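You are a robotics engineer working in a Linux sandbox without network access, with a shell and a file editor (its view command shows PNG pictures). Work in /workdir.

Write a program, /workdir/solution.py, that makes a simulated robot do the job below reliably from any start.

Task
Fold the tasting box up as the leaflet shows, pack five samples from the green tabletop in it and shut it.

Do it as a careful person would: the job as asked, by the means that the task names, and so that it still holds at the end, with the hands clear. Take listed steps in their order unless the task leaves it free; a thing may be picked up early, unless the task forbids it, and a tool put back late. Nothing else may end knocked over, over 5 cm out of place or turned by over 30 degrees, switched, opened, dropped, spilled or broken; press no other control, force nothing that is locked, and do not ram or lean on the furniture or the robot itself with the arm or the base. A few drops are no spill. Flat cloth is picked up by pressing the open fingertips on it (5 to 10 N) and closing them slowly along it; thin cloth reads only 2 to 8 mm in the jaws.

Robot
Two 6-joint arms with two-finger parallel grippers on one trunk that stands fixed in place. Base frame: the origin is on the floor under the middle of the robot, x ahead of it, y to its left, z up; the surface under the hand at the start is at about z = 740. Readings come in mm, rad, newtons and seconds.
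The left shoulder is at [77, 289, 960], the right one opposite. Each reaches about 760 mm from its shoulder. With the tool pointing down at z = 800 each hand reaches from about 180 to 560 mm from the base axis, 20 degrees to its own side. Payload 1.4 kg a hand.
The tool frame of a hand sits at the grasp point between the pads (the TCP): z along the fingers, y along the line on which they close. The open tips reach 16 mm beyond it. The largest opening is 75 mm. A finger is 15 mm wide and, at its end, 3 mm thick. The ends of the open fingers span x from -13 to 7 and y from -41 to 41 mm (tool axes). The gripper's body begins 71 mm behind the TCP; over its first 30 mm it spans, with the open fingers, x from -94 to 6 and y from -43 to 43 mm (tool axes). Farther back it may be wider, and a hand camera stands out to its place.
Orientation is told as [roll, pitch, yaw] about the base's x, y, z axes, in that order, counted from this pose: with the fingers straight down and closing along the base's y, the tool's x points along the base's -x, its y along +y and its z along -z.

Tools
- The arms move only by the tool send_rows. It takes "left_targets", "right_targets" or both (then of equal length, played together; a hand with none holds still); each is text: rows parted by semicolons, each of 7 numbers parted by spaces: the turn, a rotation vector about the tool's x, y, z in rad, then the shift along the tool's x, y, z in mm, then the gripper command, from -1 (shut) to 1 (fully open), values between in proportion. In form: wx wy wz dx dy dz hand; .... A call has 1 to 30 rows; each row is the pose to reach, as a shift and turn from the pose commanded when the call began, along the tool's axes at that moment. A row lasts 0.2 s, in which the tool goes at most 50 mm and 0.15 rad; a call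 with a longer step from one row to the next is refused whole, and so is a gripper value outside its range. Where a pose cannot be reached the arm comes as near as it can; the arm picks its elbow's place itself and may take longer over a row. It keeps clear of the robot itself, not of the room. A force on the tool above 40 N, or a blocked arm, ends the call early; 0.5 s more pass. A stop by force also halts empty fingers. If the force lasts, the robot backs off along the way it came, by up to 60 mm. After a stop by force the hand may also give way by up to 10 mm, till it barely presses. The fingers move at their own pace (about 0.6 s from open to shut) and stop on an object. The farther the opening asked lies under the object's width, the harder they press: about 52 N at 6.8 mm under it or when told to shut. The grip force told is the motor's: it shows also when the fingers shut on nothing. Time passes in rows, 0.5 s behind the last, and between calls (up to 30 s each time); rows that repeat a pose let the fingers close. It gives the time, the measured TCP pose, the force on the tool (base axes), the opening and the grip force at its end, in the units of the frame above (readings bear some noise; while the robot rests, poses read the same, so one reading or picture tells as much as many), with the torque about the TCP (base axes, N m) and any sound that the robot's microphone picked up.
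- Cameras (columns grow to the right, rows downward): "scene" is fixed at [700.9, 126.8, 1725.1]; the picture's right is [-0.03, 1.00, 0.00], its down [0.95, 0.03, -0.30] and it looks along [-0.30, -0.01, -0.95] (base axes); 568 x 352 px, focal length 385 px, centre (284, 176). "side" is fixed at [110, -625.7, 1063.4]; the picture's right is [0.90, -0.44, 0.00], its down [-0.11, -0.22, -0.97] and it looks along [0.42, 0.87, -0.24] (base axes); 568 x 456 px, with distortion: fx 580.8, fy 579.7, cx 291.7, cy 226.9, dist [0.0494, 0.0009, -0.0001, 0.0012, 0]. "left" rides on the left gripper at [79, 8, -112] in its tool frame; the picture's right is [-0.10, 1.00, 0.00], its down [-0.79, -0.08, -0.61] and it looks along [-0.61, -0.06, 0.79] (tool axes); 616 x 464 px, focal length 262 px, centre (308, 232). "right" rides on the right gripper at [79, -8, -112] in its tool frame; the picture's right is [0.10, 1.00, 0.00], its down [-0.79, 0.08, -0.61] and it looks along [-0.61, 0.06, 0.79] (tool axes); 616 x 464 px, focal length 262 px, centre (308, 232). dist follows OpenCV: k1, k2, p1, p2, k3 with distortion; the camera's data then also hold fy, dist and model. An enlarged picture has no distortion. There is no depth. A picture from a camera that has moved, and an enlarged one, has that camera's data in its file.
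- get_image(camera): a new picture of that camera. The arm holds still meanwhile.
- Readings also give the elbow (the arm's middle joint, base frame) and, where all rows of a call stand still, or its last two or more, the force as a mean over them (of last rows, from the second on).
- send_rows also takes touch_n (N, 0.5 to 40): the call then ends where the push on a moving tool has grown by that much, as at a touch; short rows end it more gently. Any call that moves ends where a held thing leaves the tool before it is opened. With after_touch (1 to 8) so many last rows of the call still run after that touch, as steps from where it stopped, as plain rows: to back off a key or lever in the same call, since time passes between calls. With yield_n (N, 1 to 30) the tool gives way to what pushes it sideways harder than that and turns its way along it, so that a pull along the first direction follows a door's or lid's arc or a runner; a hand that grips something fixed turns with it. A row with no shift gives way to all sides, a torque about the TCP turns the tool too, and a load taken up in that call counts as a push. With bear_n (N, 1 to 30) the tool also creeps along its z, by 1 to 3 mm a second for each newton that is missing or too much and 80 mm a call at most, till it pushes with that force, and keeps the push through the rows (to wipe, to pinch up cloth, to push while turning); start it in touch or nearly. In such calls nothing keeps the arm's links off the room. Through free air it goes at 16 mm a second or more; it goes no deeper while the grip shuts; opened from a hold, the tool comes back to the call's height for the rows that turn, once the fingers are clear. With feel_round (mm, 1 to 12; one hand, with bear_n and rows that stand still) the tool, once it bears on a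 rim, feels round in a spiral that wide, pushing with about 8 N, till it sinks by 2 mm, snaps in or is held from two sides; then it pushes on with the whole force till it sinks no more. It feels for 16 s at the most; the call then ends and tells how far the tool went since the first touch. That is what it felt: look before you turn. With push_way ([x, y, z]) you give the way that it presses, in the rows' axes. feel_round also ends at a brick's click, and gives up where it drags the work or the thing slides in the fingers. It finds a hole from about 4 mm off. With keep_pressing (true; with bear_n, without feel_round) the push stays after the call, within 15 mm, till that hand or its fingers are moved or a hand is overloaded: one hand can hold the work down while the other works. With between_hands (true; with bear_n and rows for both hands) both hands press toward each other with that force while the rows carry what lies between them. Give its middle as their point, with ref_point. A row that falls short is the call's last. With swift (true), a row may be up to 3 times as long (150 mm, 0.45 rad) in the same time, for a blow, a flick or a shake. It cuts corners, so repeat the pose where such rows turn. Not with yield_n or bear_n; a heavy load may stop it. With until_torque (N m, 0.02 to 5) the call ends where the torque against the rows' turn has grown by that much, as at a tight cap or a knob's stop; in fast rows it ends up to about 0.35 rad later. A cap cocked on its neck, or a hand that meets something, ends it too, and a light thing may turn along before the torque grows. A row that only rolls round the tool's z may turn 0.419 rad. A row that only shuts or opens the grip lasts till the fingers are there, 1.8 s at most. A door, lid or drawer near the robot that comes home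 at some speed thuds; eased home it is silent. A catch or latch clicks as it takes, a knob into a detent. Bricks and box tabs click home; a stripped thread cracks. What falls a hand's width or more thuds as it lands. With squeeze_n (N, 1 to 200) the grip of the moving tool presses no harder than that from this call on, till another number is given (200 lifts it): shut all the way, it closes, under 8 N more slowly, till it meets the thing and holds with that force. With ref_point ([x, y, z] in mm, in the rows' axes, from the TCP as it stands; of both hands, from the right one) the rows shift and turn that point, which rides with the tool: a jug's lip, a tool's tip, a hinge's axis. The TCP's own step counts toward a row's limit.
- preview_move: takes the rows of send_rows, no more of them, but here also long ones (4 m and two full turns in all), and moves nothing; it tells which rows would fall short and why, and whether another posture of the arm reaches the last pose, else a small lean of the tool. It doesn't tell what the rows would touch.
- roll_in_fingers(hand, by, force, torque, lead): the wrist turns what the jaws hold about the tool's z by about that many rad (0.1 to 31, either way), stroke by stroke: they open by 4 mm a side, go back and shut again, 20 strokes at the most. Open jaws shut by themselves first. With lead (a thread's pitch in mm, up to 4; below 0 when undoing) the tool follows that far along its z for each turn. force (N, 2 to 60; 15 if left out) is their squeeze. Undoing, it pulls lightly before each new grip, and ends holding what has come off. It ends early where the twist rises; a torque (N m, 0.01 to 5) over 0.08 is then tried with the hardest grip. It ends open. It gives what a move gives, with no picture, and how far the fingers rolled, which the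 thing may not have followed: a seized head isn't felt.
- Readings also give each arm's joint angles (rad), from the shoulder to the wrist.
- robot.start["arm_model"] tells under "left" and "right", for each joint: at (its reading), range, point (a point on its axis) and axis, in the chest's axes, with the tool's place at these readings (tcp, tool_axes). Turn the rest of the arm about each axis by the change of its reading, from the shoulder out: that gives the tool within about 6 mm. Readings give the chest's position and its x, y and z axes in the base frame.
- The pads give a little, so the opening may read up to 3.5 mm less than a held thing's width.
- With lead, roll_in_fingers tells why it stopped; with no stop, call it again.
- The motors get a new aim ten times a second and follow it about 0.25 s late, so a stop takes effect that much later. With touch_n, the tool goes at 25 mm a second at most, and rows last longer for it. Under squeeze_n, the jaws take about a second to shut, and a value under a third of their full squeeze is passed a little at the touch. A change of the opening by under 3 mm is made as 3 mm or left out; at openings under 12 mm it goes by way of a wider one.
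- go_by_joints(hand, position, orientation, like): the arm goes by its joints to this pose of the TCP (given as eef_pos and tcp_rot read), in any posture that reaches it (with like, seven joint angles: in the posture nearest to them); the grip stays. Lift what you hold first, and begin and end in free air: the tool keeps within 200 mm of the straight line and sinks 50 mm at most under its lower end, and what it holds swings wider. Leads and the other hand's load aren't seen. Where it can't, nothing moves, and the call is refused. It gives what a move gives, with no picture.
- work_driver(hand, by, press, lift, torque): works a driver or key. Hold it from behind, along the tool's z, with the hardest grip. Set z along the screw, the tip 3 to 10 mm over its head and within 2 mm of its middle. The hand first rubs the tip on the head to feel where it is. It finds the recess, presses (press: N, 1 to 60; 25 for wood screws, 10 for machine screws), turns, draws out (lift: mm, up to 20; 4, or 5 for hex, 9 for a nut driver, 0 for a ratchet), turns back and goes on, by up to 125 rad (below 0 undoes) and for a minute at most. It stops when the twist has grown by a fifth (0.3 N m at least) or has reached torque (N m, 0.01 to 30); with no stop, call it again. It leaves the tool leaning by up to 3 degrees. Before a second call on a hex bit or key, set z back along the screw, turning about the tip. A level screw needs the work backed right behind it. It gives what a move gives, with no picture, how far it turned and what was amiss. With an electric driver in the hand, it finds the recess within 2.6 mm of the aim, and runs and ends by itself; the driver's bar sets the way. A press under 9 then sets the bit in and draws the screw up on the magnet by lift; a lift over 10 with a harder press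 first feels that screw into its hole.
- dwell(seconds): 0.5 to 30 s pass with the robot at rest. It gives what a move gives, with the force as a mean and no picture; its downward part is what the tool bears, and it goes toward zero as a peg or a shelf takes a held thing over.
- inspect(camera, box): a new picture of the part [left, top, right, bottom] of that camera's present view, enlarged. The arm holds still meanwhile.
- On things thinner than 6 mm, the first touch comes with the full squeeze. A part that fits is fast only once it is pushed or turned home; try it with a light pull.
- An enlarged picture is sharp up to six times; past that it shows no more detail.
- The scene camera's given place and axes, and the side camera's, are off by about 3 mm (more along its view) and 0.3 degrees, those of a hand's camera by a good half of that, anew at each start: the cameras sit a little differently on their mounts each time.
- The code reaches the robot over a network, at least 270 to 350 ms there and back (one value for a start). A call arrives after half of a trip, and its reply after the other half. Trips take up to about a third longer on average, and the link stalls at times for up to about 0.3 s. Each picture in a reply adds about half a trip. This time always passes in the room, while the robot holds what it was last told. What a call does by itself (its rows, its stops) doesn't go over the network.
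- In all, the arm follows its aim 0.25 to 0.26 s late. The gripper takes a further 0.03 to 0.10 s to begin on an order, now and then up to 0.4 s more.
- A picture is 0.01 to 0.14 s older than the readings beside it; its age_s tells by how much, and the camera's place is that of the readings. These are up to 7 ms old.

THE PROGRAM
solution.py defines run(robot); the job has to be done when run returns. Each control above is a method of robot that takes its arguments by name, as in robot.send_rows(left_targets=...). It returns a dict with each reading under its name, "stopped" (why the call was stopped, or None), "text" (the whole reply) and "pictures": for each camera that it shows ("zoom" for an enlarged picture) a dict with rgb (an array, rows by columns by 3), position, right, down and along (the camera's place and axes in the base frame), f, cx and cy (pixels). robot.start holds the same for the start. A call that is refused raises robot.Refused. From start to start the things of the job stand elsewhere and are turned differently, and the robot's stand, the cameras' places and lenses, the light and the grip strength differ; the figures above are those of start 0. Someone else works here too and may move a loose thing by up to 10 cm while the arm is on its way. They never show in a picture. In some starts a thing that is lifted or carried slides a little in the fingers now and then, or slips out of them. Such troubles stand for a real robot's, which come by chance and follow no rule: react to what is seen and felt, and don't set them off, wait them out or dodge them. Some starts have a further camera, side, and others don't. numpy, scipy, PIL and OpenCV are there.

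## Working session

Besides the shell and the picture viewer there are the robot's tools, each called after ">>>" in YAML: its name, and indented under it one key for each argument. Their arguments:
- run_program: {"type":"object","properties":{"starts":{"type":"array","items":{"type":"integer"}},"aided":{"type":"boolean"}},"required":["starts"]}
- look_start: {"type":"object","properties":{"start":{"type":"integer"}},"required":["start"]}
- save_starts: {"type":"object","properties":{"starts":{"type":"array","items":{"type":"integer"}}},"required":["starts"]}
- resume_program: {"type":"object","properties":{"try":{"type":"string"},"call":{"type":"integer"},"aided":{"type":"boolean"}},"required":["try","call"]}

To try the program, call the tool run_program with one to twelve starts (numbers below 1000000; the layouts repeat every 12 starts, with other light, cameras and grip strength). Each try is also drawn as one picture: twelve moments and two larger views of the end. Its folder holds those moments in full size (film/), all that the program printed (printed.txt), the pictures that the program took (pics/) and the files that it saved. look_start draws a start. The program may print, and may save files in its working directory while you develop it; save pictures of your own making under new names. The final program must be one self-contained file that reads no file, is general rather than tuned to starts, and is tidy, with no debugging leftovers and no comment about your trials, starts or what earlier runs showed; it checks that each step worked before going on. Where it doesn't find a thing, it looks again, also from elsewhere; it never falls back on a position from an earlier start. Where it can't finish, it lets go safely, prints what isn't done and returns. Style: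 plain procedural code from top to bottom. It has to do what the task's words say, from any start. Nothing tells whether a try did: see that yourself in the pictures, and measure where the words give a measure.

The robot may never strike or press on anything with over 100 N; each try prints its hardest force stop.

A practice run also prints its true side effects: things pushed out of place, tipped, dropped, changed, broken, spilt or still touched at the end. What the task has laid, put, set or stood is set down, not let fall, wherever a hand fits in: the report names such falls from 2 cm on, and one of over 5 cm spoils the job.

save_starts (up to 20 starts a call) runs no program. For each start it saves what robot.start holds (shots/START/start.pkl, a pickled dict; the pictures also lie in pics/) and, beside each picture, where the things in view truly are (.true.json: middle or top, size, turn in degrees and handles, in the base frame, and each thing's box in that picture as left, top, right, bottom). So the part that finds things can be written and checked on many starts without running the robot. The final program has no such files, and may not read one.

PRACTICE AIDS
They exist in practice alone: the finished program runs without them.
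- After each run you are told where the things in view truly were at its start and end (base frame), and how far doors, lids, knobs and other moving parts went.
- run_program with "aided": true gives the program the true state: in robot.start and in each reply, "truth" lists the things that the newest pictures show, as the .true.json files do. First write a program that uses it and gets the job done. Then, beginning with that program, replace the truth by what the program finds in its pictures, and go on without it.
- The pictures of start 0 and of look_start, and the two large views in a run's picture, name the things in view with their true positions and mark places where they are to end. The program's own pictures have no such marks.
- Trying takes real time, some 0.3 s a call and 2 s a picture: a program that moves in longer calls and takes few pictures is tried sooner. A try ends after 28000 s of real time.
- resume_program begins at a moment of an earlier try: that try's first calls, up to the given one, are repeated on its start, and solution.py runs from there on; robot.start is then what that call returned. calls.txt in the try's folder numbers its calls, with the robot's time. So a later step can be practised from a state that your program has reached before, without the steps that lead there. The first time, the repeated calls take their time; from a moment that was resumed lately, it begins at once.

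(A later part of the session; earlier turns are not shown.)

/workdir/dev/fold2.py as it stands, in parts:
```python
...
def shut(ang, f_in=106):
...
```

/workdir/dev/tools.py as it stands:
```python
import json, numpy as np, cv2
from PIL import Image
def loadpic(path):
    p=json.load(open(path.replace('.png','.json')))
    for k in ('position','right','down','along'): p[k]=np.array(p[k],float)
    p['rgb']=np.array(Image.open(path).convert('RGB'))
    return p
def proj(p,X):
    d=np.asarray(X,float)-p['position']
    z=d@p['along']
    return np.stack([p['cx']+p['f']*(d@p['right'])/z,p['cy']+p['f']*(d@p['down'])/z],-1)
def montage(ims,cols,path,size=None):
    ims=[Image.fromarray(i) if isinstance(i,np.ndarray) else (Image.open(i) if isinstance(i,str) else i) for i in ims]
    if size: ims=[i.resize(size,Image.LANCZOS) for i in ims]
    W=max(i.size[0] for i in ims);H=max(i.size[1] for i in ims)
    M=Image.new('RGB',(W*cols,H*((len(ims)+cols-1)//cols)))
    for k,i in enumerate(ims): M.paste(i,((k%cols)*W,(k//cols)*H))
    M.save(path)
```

View /tmp/m.png

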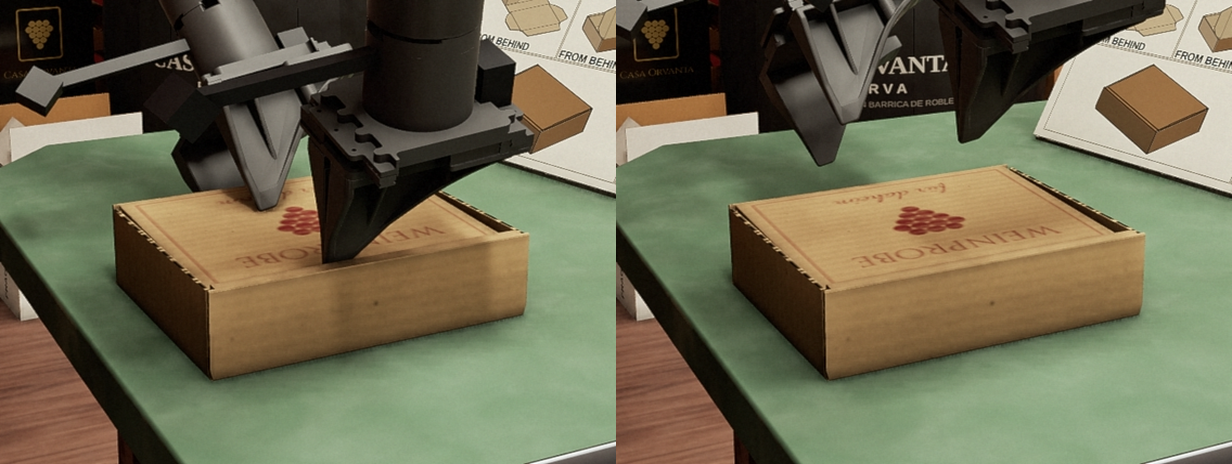

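```bash
cd /workdir
python3 - <<'E'
import sys; sys.path.insert(0,'dev')
from tools import *
import pickle,glob,json
ims=[]
for n in range(12):
    s=pickle.load(open(f'shots/{n}/start.pkl','rb')); p=s['pictures']['scene']
    print(n,np.round(p['position']),np.round(p['along'],2),p['rgb'].shape,round(p['f']),{k:(v['rgb'].shape[:2],round(v['f']),'dist' in v) for k,v in s['pictures'].items() if k!='scene'},'dist' in p)
    ims.append(p['rgb'])
montage(ims,3,'/tmp/m.png',(568,352))
print(s['pictures']['left'].keys(), s.keys())
E
cat dev/fit0.py; cat /tmp/an2.py
```

```text
0 [ 701.  127. 1725.] [-0.3  -0.01 -0.95] (352, 568, 3) 385 {'right': ((464, 616), 262, False), 'left': ((464, 616), 262, False), 'side': ((456, 568), 581, True)} False
1 [ 727.  141. 1720.] [-0.39 -0.03 -0.92] (352, 568, 3) 392 {'right': ((464, 616), 262, False), 'left': ((464, 616), 262, False), 'side': ((456, 568), 472, True)} False
2 [ -13.  -38. 2048.] [ 0.29  0.12 -0.95] (352, 568, 3) 484 {'right': ((464, 616), 262, False), 'left': ((464, 616), 262, False), 'side': ((456, 568), 612, True)} False
3 [ 857.  258. 1701.] [-0.35 -0.08 -0.93] (352, 568, 3) 381 {'right': ((464, 616), 262, False), 'left': ((464, 616), 262, False), 'side': ((456, 568), 555, True)} False
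4 [  86. -167. 1713.] [ 0.36  0.13 -0.93] (352, 568, 3) 464 {'right': ((464, 616), 262, False), 'left': ((464, 616), 262, False), 'side': ((456, 568), 545, True)} False
5 [ 320.  196. 1715.] [ 0.2  -0.24 -0.95] (352, 568, 3) 335 {'right': ((464, 616), 262, False), 'left': ((464, 616), 262, False), 'side': ((456, 568), 612, True)} False
6 [ 919.  286. 2132.] [-0.34 -0.12 -0.93] (352, 568, 3) 484 {'right': ((464, 616), 262, False), 'left': ((464, 616), 262, False), 'side': ((456, 568), 612, True)} False
7 [ 616.  170. 2095.] [-0.14 -0.12 -0.98] (352, 568, 3) 484 {'right': ((464, 616), 262, False), 'left': ((464, 616), 262, False), 'side': ((456, 568), 586, True)} False
8 [ 853. -195. 2059.] [-0.31  0.14 -0.94] (352, 568, 3) 484 {'right': ((464, 616), 262, False), 'left': ((464, 616), 262, False), 'side': ((456, 568), 612, True)} False
9 [ 572.  136. 1774.] [-0.11 -0.13 -0.99] (352, 568, 3) 378 {'right': ((464, 616), 262, False), 'left': ((464, 616), 262, False), 'side': ((456, 568), 544, True)} False
10 [ 714.  248. 1743.] [-0.18 -0.11 -0.98] (352, 568, 3) 357 {'right': ((464, 616), 262, False), 'left': ((464, 616), 262, False), 'side': ((456, 568), 545, True)} False
11 [ 374.  253. 2122.] [ 0.   -0.13 -0.99] (352, 568, 3) 441 {'right': ((464, 616), 262, False), 'left': ((464, 616), 262, False), 'side': ((456, 568), 560, True)} False
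dict_keys(['position', 'right', 'down', 'along', 'f', 'cx', 'cy', 'age_s', 'rgb']) dict_keys(['stopped', 'text', 't', 'left_eef_pos', 'left_tcp_rot', 'left_wrist_force', 'left_wrist_torque', 'left_gripper_width', 'left_grasp_force', 'left_joint angles', 'left_elbow', 'right_eef_pos', 'right_tcp_rot', 'right_wrist_force', 'right_wrist_torque', 'right_gripper_width', 'right_grasp_force', 'right_joint angles', 'right_elbow', 'chest position', 'chest axes', 'pictures', 'arm_model'])
import cv2
from scipy import ndimage
from scipy.optimize import least_squares

def cam_pose(pic):
    return pose(Rot.from_matrix(np.c_[pic['right'], pic['down'], pic['along']]).as_matrix(), pic['position'])

def project(pic, Xc):
    z = np.maximum(Xc[..., 2], 1.0)
    return np.stack([pic['cx'] - 0.5 + pic['f'] * Xc[..., 0] / z, pic['cy'] - 0.5 + pic['f'] * Xc[..., 1] / z], -1)

def flat_edges(step=5):
    P, N = [], []
    polys = [np.array(p[3], np.float32) for p in PANELS.values()]
    for k, poly in enumerate(polys + [np.array(s, np.float32) for s in SLOTS]):
        hole = k >= len(polys)
        for a, b in zip(poly, np.roll(poly, -1, 0)):
            L = np.linalg.norm(b - a)
            if L < 5: continue
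            t = (b - a) / L; n = np.array([t[1], -t[0]])
            if (cv2.pointPolygonTest(poly, tuple(map(float, (a + b) / 2 + 0.3 * n)), False) > 0) != hole: n = -n
            m = max(1, int(L / step))
            for i in range(m):
                p = a + (b - a) * (i + .5) / m
                if hole or not any(cv2.pointPolygonTest(q, tuple(map(float, p + 1.0 * n)), False) >= 0 for q in polys):
                    P.append([*p, 1.5]); N.append([*n, 0])
    return np.array(P), np.array(N)

def delta(x):
    return pose(Rot.from_rotvec(x[:3]).as_matrix(), x[3:6])

def fit_flat(pic, T, mask, EP, EN, ranges=(30, 20, 12, 8, 5, 3, 3, 2)):
    """T: box in camera frame"""
    img = cv2.GaussianBlur(pic['rgb'].astype(np.float32), (0, 0), 0.7)
    feat = img[..., 0] * 0.8 + img[..., 1] * 0.3 - img[..., 2] * 0.5
    H, W = feat.shape
    for R in ranges:
        Xc = apply(T, EP); uv = project(pic, Xc)
        tang = np.cross(EN, [0, 0, 1])
        t = project(pic, apply(T, EP + tang)) - uv; t /= np.linalg.norm(t, axis=1, keepdims=True) + 1e-9
        n = np.c_[t[:, 1], -t[:, 0]]
        n *= np.sign(((project(pic, apply(T, EP + EN)) - uv) * n).sum(1))[:, None]
        ok = (Xc[:, 2] > 20) & (uv[:, 0] > 3) & (uv[:, 0] < W - 4) & (uv[:, 1] > 3) & (uv[:, 1] < H - 4)
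        s = np.arange(-R - 1, R + 1.01, 0.5)
        g = uv[ok, None] + s[None, :, None] * n[ok, None]
        prof = ndimage.map_coordinates(feat, [g[..., 1], g[..., 0]], order=1, mode='nearest')
        bad = ndimage.map_coordinates(mask.astype(np.float32), [g[..., 1], g[..., 0]], order=0, mode='nearest') > 0
        d = prof[:, :-4] - prof[:, 4:]; d[bad[:, 2:-2]] = 0
        k = np.clip(d.argmax(1), 1, d.shape[1] - 2); i = np.arange(len(k))
        den = d[i, k - 1] - 2 * d[i, k] + d[i, k + 1]
        off = s[k + 2] + 0.5 * np.clip(0.5 * (d[i, k - 1] - d[i, k + 1]) / np.minimum(den, -1e-6), -1, 1)
        good = (d[i, k] > 10) & ~bad[:, bad.shape[1] // 2]
        P, nn, tgt = EP[ok][good], n[ok][good], (uv[ok] + off[:, None] * n[ok])[good]
        if len(P) < 20: return T, 99, 0, None
        f = lambda x: ((project(pic, apply(delta(x) @ T, P)) - tgt) * nn).sum(1)
        sol = least_squares(lambda x: np.r_[f(x), x[:3] * 10, x[3:] / 30], np.zeros(6), loss='cauchy', f_scale=max(0.5, R / 6), x_scale=[.01] * 3 + [1] * 3)
        T = delta(sol.x) @ T
    r = sol.fun[:-6]
    inl = np.abs(r) < 1
    return T, np.sqrt(np.mean(r[inl] ** 2)), inl.sum(), (P[inl], nn[inl], tgt[inl], r[inl], len(r))
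import sys,pickle;sys.path.insert(0,'/workdir/dev')
for f in ('kin','tools','boxmodel','fit0'): exec(open(f'/workdir/dev/{f}.py').read())
np.set_printoptions(precision=2,suppress=True,linewidth=200)
out=pickle.load(open('/tmp/cal5.pkl','rb'))
MASS=[0,1.47,0.98,0.47,0.4,0.7]
def grav(h,q):
    T,P,A,L=fk(h,q,True)
    coms=[P[0],(P[1]+P[2])/2,(P[2]+P[3])/2,(P[3]+P[4])/2,P[4]+10*T[:3,2],P[4]+80*T[:3,2]]
    return np.array([sum(np.cross(coms[k]-P[j],[0,0,-9.81*MASS[k]/1000])@A[j] for k in range(j,6)) for j in range(6)])
for h in SIGN:
    D=[d for d in out if d['h']==h and d['n']>100]
    qs=[ik(h,d['Tr'])[0] for d in D];es=[ik(h,d['cmd'])[0]-q for d,q in zip(D,qs)];gs=[grav(h,q) for q in qs]
    Cn=inv(D[0]['Tr'])@D[0]['C'];print(np.round(Cn,4).tolist())
    for name,use in (('off',0),('off+cam',1),('+grav',2),('+fric',3),('+base',4),('+gain',5)):
        def res(x,pr=True):
            r=[]
            for d,q,e,g in zip(D,qs,es,gs):
                qq=q+x[:6]/1000+(use>=2)*x[12:18]*g/1000+(use>=3)*x[18:24]*np.tanh(e/0.005)/1000+(use>=5)*x[30:36]*(q-np.mean(qs,0))/1000
                T=fk(h,qq)
                if use>=4: T=pose(p=[400,100,740])@delta(np.r_[x[24:27]/1000,x[27:30]])@pose(p=[-400,-100,-740])@T
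                if use>=1: T=T@delta(np.r_[x[6:9]/1000,x[9:12]])
                E=inv(T)@d['Tt']
                r.append(np.r_[Rot.from_matrix(E[:3,:3]).as_rotvec()*200,T[:3,:3]@E[:3,3]])
            r=np.array(r)
            return np.r_[r.ravel(),x/100] if pr else r
        s=least_squares(res,np.zeros(36))
        print(h,name,res(s.x,False).std(0));print('     ',s.x[:[6,12,18,24,30,36][use]])
```

View /tmp/m.png

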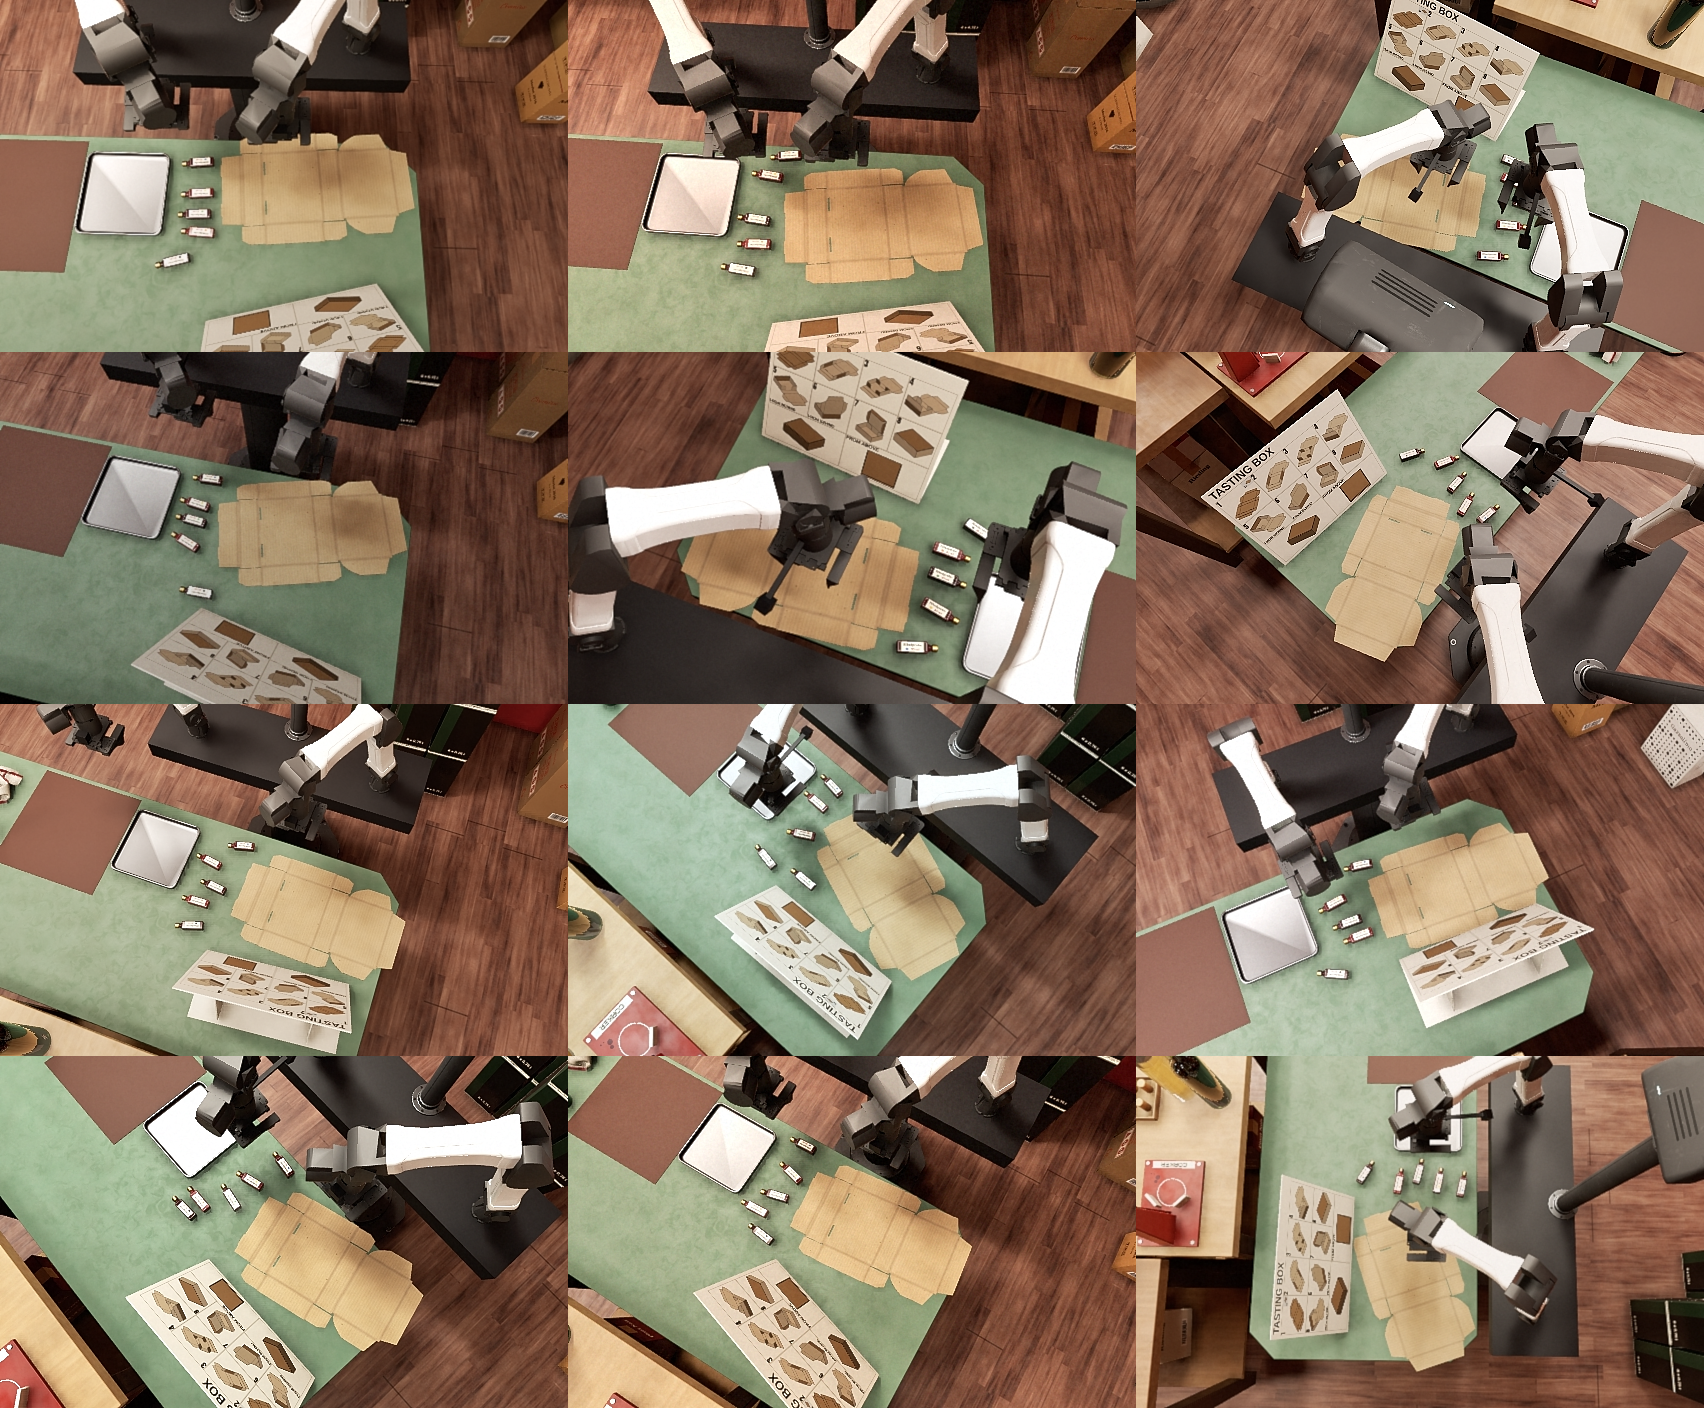

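```bash
cd /workdir && cat > /tmp/c1.py <<'E'
import sys,pickle,json,glob;sys.path.insert(0,'/workdir/dev')
for f in ('kin','tools','boxmodel'): exec(open(f'/workdir/dev/{f}.py').read())
np.set_printoptions(precision=2,suppress=True,linewidth=200)
ims=[]
for n in range(12):
    s=pickle.load(open(f'/workdir/shots/{n}/start.pkl','rb'))
    tr=[x for f in glob.glob(f'/workdir/shots/{n}/pics/*.true.json') for x in (lambda j:j if isinstance(j,list) else j.get('things',j))(json.load(open(f)))]
    b=[x for x in tr if x['name']=='tasting box'][0]
    print(n,b['centre'],b['size'],b['yaw'],s['chest position'],np.round(s['left_eef_pos']),np.round(s['right_eef_pos']),{tuple(x['size']) for x in tr if x['name']=='sample'})
    ims+= [s['pictures']['left']['rgb'],s['pictures']['right']['rgb']]
montage(ims[:16],4,'/tmp/m.png',(410,309))
E
python3 /tmp/c1.py
```

```text
0 [419.0, 137.0, 741.0] [193.0, 153.0, 3.0] 5.0 [-0.0, 0.0, 959.8] [316. 103. 951.] [ 303. -136.  978.] {(84.0, 25.0, 22.0)}
1 [448.0, 135.0, 741.0] [193.0, 153.0, 3.0] 7.0 [0.0, -0.1, 960.0] [318.  94. 951.] [ 308. -122.  951.] {(84.0, 25.0, 22.0)}
2 [327.0, 119.0, 741.0] [193.0, 153.0, 3.0] 11.0 [0.0, -0.0, 959.8] [324.  70. 953.] [ 300. -141.  999.] {(84.0, 25.0, 22.0)}
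3 [504.0, 191.0, 741.0] [193.0, 153.0, 3.0] 16.0 [0.0, -0.0, 959.9] [380. 206. 951.] [321. -85. 952.] {(84.0, 25.0, 22.0)}
4 [342.0, -18.0, 741.0] [193.0, 153.0, 3.0] 6.0 [-0.2, 0.0, 959.9] [272. -14. 954.] [ 308. -330. 1026.] {(84.0, 25.0, 22.0)}
5 [530.0, 31.0, 741.0] [193.0, 153.0, 3.0] 20.0 [-0.1, -0.2, 960.0] [267.  49. 953.] [ 308. -247.  950.] {(84.0, 25.0, 22.0)}
6 [487.0, 185.0, 741.0] [193.0, 153.0, 3.0] -1.0 [-0.1, 0.0, 960.3] [ 310.  124. 1005.] [ 269. -456. 1011.] {(84.0, 25.0, 22.0)}
7 [348.0, 45.0, 741.0] [193.0, 153.0, 3.0] -21.0 [0.3, 0.1, 960.0] [271.  21. 952.] [ 369. -255.  951.] {(84.0, 25.0, 22.0)}
8 [470.0, 35.0, 742.0] [193.0, 153.0, 3.0] -5.0 [-0.0, 0.2, 959.8] [273.  12. 952.] [ 337. -261.  950.] {(84.0, 25.0, 22.0)}
9 [452.0, 96.0, 741.0] [193.0, 153.0, 3.0] 17.0 [-0.1, -0.0, 960.0] [271.  42. 952.] [ 334. -209.  974.] {(84.0, 25.0, 22.0)}
10 [499.0, 162.0, 741.0] [193.0, 153.0, 3.0] 6.0 [0.0, -0.0, 960.1] [310. 120. 951.] [ 355. -170.  951.] {(84.0, 25.0, 22.0)}
11 [405.0, 178.0, 741.0] [193.0, 153.0, 3.0] 19.0 [0.1, -0.1, 960.1] [310. 120. 951.] [ 301. -140. 1020.] {(84.0, 25.0, 22.0)}
```

View /tmp/m.png

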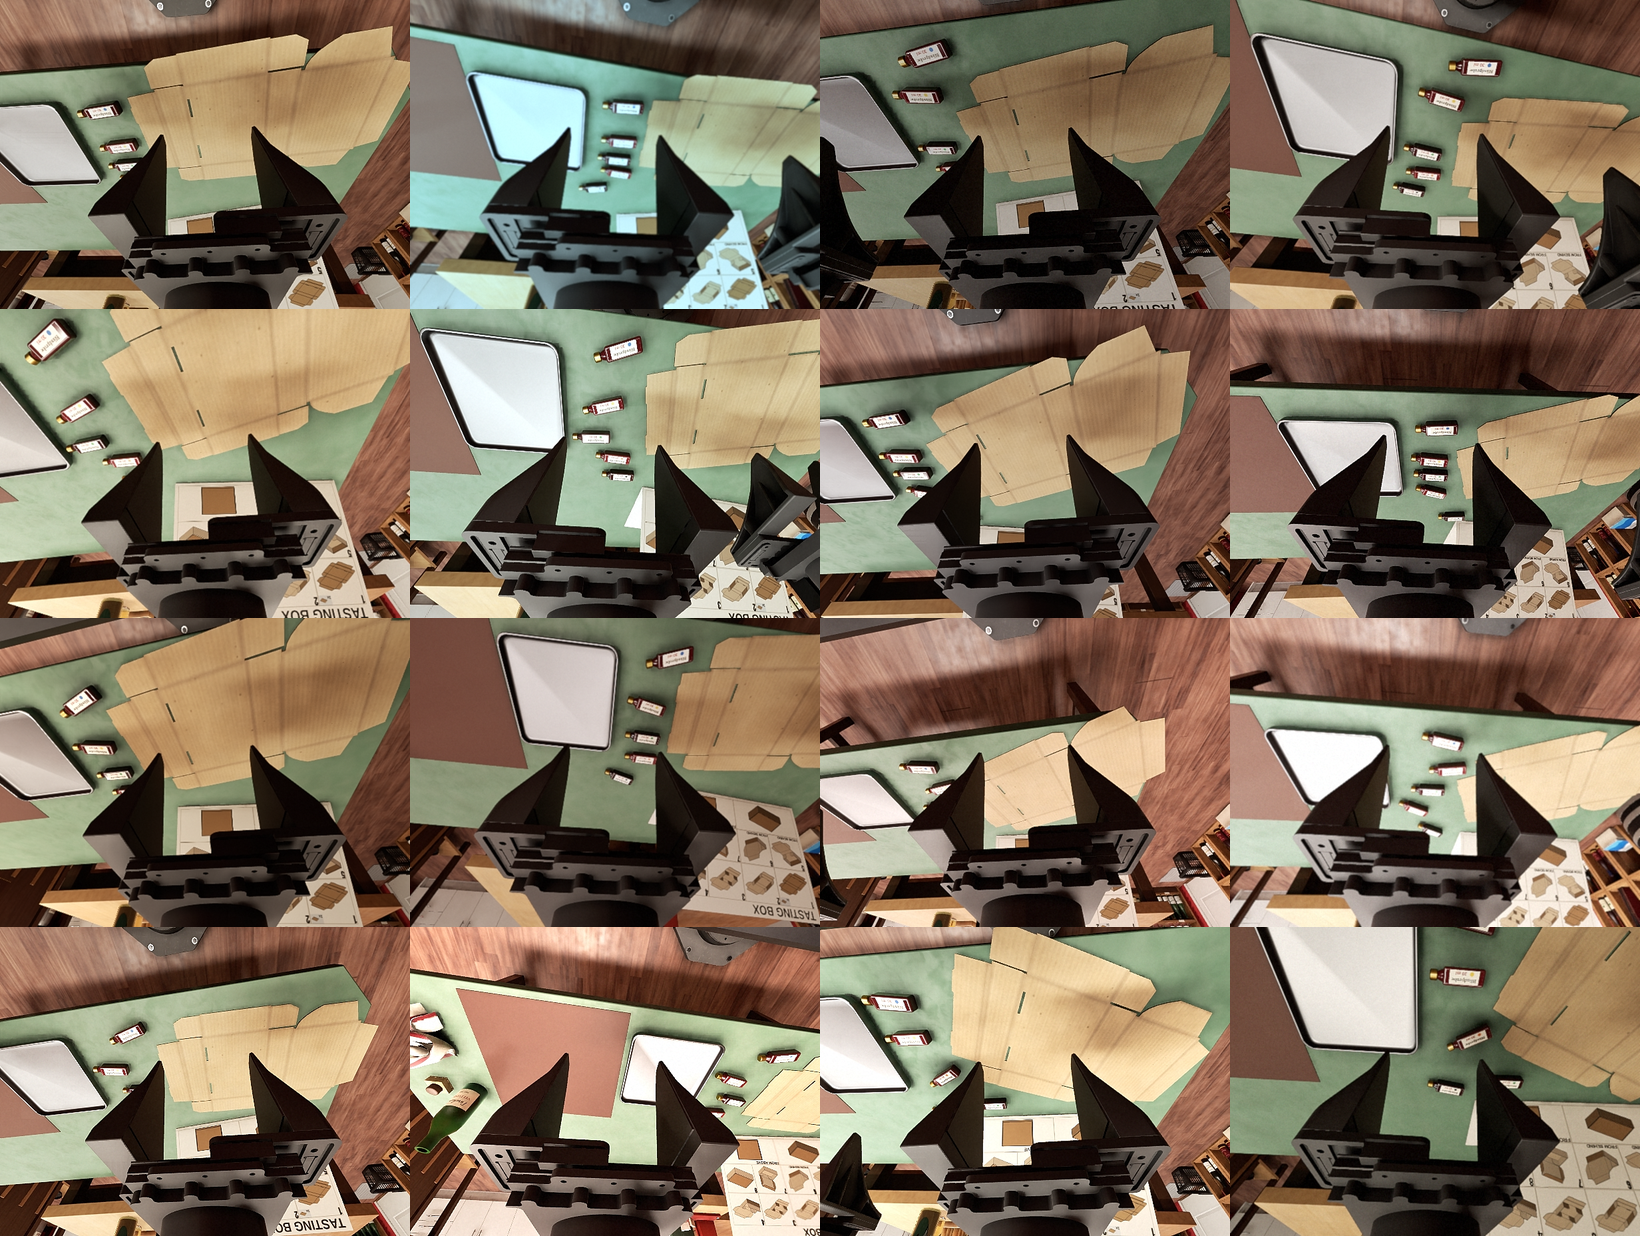

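```bash
cd /workdir && cat > /tmp/c2.py <<'E'
import sys,pickle,json,glob;sys.path.insert(0,'/workdir/dev')
for f in ('kin','tools','boxmodel'): exec(open(f'/workdir/dev/{f}.py').read())
np.set_printoptions(precision=2,suppress=True,linewidth=200)
ims=[]
for n in range(12):
    s=pickle.load(open(f'/workdir/shots/{n}/start.pkl','rb'))
    for c in ('scene','left','right'):
        I=cv2.GaussianBlur(s['pictures'][c]['rgb'].astype(np.float32),(0,0),1)+4
        a=np.log(I[...,0]/I[...,1]);b=np.log(I[...,1]/I[...,2]);m=I.max(2)>50
        H=np.histogram2d(b[m],a[m],bins=(130,160),range=((-.4,.9),(-.8,.8)))[0]
        H=np.clip(np.log1p(H)*36,0,255).astype(np.uint8)[::-1]
        H=cv2.applyColorMap(H,cv2.COLORMAP_INFERNO)[...,::-1].copy();H[89,:]=80;H[:,80]=80
        cv2.putText(H,f'{n}{c[0]}',(2,12),0,.4,(255,255,255));ims.append(H)
montage(ims,9,'/tmp/m.png')
E
python3 /tmp/c2.py
```

```text
(no output)
```

View /tmp/m.png

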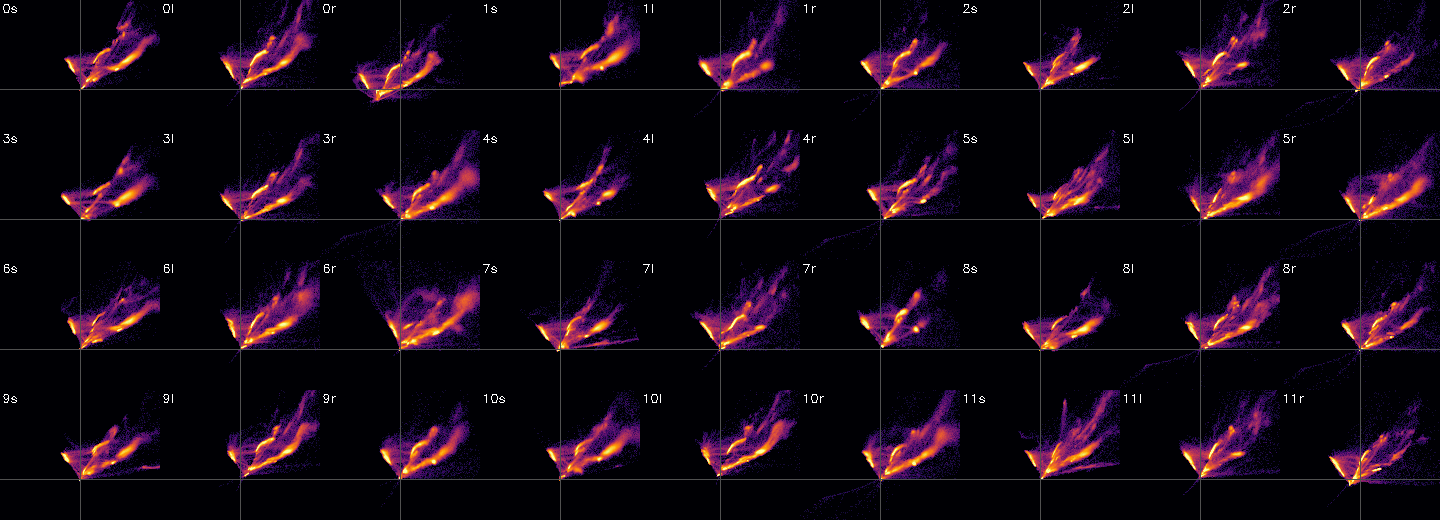

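>>> save_starts:
  starts: [12,13,14,15,16,17,18,19,20,21,22,23,24,25,26,27,28,29,30,31]

```text
shots/12: start.pkl, pics/000_scene.true.json, pics/000_right.true.json, pics/000_left.true.json, pics/000_side.true.json
shots/13: start.pkl, pics/000_scene.true.json, pics/000_right.true.json, pics/000_left.true.json, pics/000_side.true.json
shots/14: start.pkl, pics/000_scene.true.json, pics/000_right.true.json, pics/000_left.true.json, pics/000_side.true.json
shots/15: start.pkl, pics/000_scene.true.json, pics/000_right.true.json, pics/000_left.true.json, pics/000_side.true.json
shots/16: start.pkl, pics/000_scene.true.json, pics/000_right.true.json, pics/000_left.true.json, pics/000_side.true.json
shots/17: start.pkl, pics/000_scene.true.json, pics/000_right.true.json, pics/000_left.true.json, pics/000_side.true.json
shots/18: start.pkl, pics/000_scene.true.json, pics/000_right.true.json, pics/000_left.true.json, pics/000_side.true.json
shots/19: start.pkl, pics/000_scene.true.json, pics/000_right.true.json, pics/000_left.true.json, pics/000_side.true.json
shots/20: start.pkl, pics/000_scene.true.json, pics/000_right.true.json, pics/000_left.true.json, pics/000_side.true.json
shots/21: start.pkl, pics/000_scene.true.json, pics/000_right.true.json, pics/000_left.true.json, pics/000_side.true.json
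shots/22: start.pkl, pics/000_scene.true.json, pics/000_right.true.json, pics/000_left.true.json, pics/000_side.true.json
shots/23: start.pkl, pics/000_scene.true.json, pics/000_right.true.json, pics/000_left.true.json, pics/000_side.true.json
shots/24: start.pkl, pics/000_scene.true.json, pics/000_right.true.json, pics/000_left.true.json, pics/000_side.true.json
shots/25: start.pkl, pics/000_scene.true.json, pics/000_right.true.json, pics/000_left.true.json, pics/000_side.true.json
shots/26: start.pkl, pics/000_scene.true.json, pics/000_right.true.json, pics/000_left.true.json, pics/000_side.true.json
shots/27: start.pkl, pics/000_scene.true.json, pics/000_right.true.json, pics/000_left.true.json, pics/000_side.true.json
shots/28: start.pkl, pics/000_scene.true.json, pics/000_right.true.json, pics/000_left.true.json, pics/000_side.true.json
shots/29: start.pkl, pics/000_scene.true.json, pics/000_right.true.json, pics/000_left.true.json, pics/000_side.true.json
shots/30: start.pkl, pics/000_scene.true.json, pics/000_right.true.json, pics/000_left.true.json, pics/000_side.true.json
shots/31: start.pkl, pics/000_scene.true.json, pics/000_right.true.json, pics/000_left.true.json, pics/000_side.true.json
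```

```bash
cd /workdir && cat > /tmp/c3.py <<'E'
import sys,pickle,json,glob;sys.path.insert(0,'/workdir/dev')
for f in ('kin','tools','boxmodel'): exec(open(f'/workdir/dev/{f}.py').read())
np.set_printoptions(precision=2,suppress=True,linewidth=200)
L=pickle.load(open('/workdir/runs/005_start0/log.pkl','rb'))
P=[e for e in L if e.get('kind')=='pic' and e['hand']=='right'][::3]
ims=[]
for e in P:
    I=cv2.GaussianBlur(e['pic']['rgb'].astype(np.float32),(0,0),1)+4
    a=np.log(I[...,0]/I[...,1]);b=np.log(I[...,1]/I[...,2]);m=I.max(2)>50
    H=np.histogram2d(b[m],a[m],bins=(130,160),range=((-.4,.9),(-.8,.8)))[0]
    H=np.clip(np.log1p(H)*36,0,255).astype(np.uint8)[::-1]
    H=cv2.applyColorMap(H,cv2.COLORMAP_INFERNO)[...,::-1].copy();H[89,:]=80;H[:,80]=80
    ims.append(H)
ims+= [cv2.resize(e['pic']['rgb'],(160,130)) for e in P]
montage(ims,len(P),'/tmp/m.png')
E
python3 /tmp/c3.py
```

```text
(no output)
```

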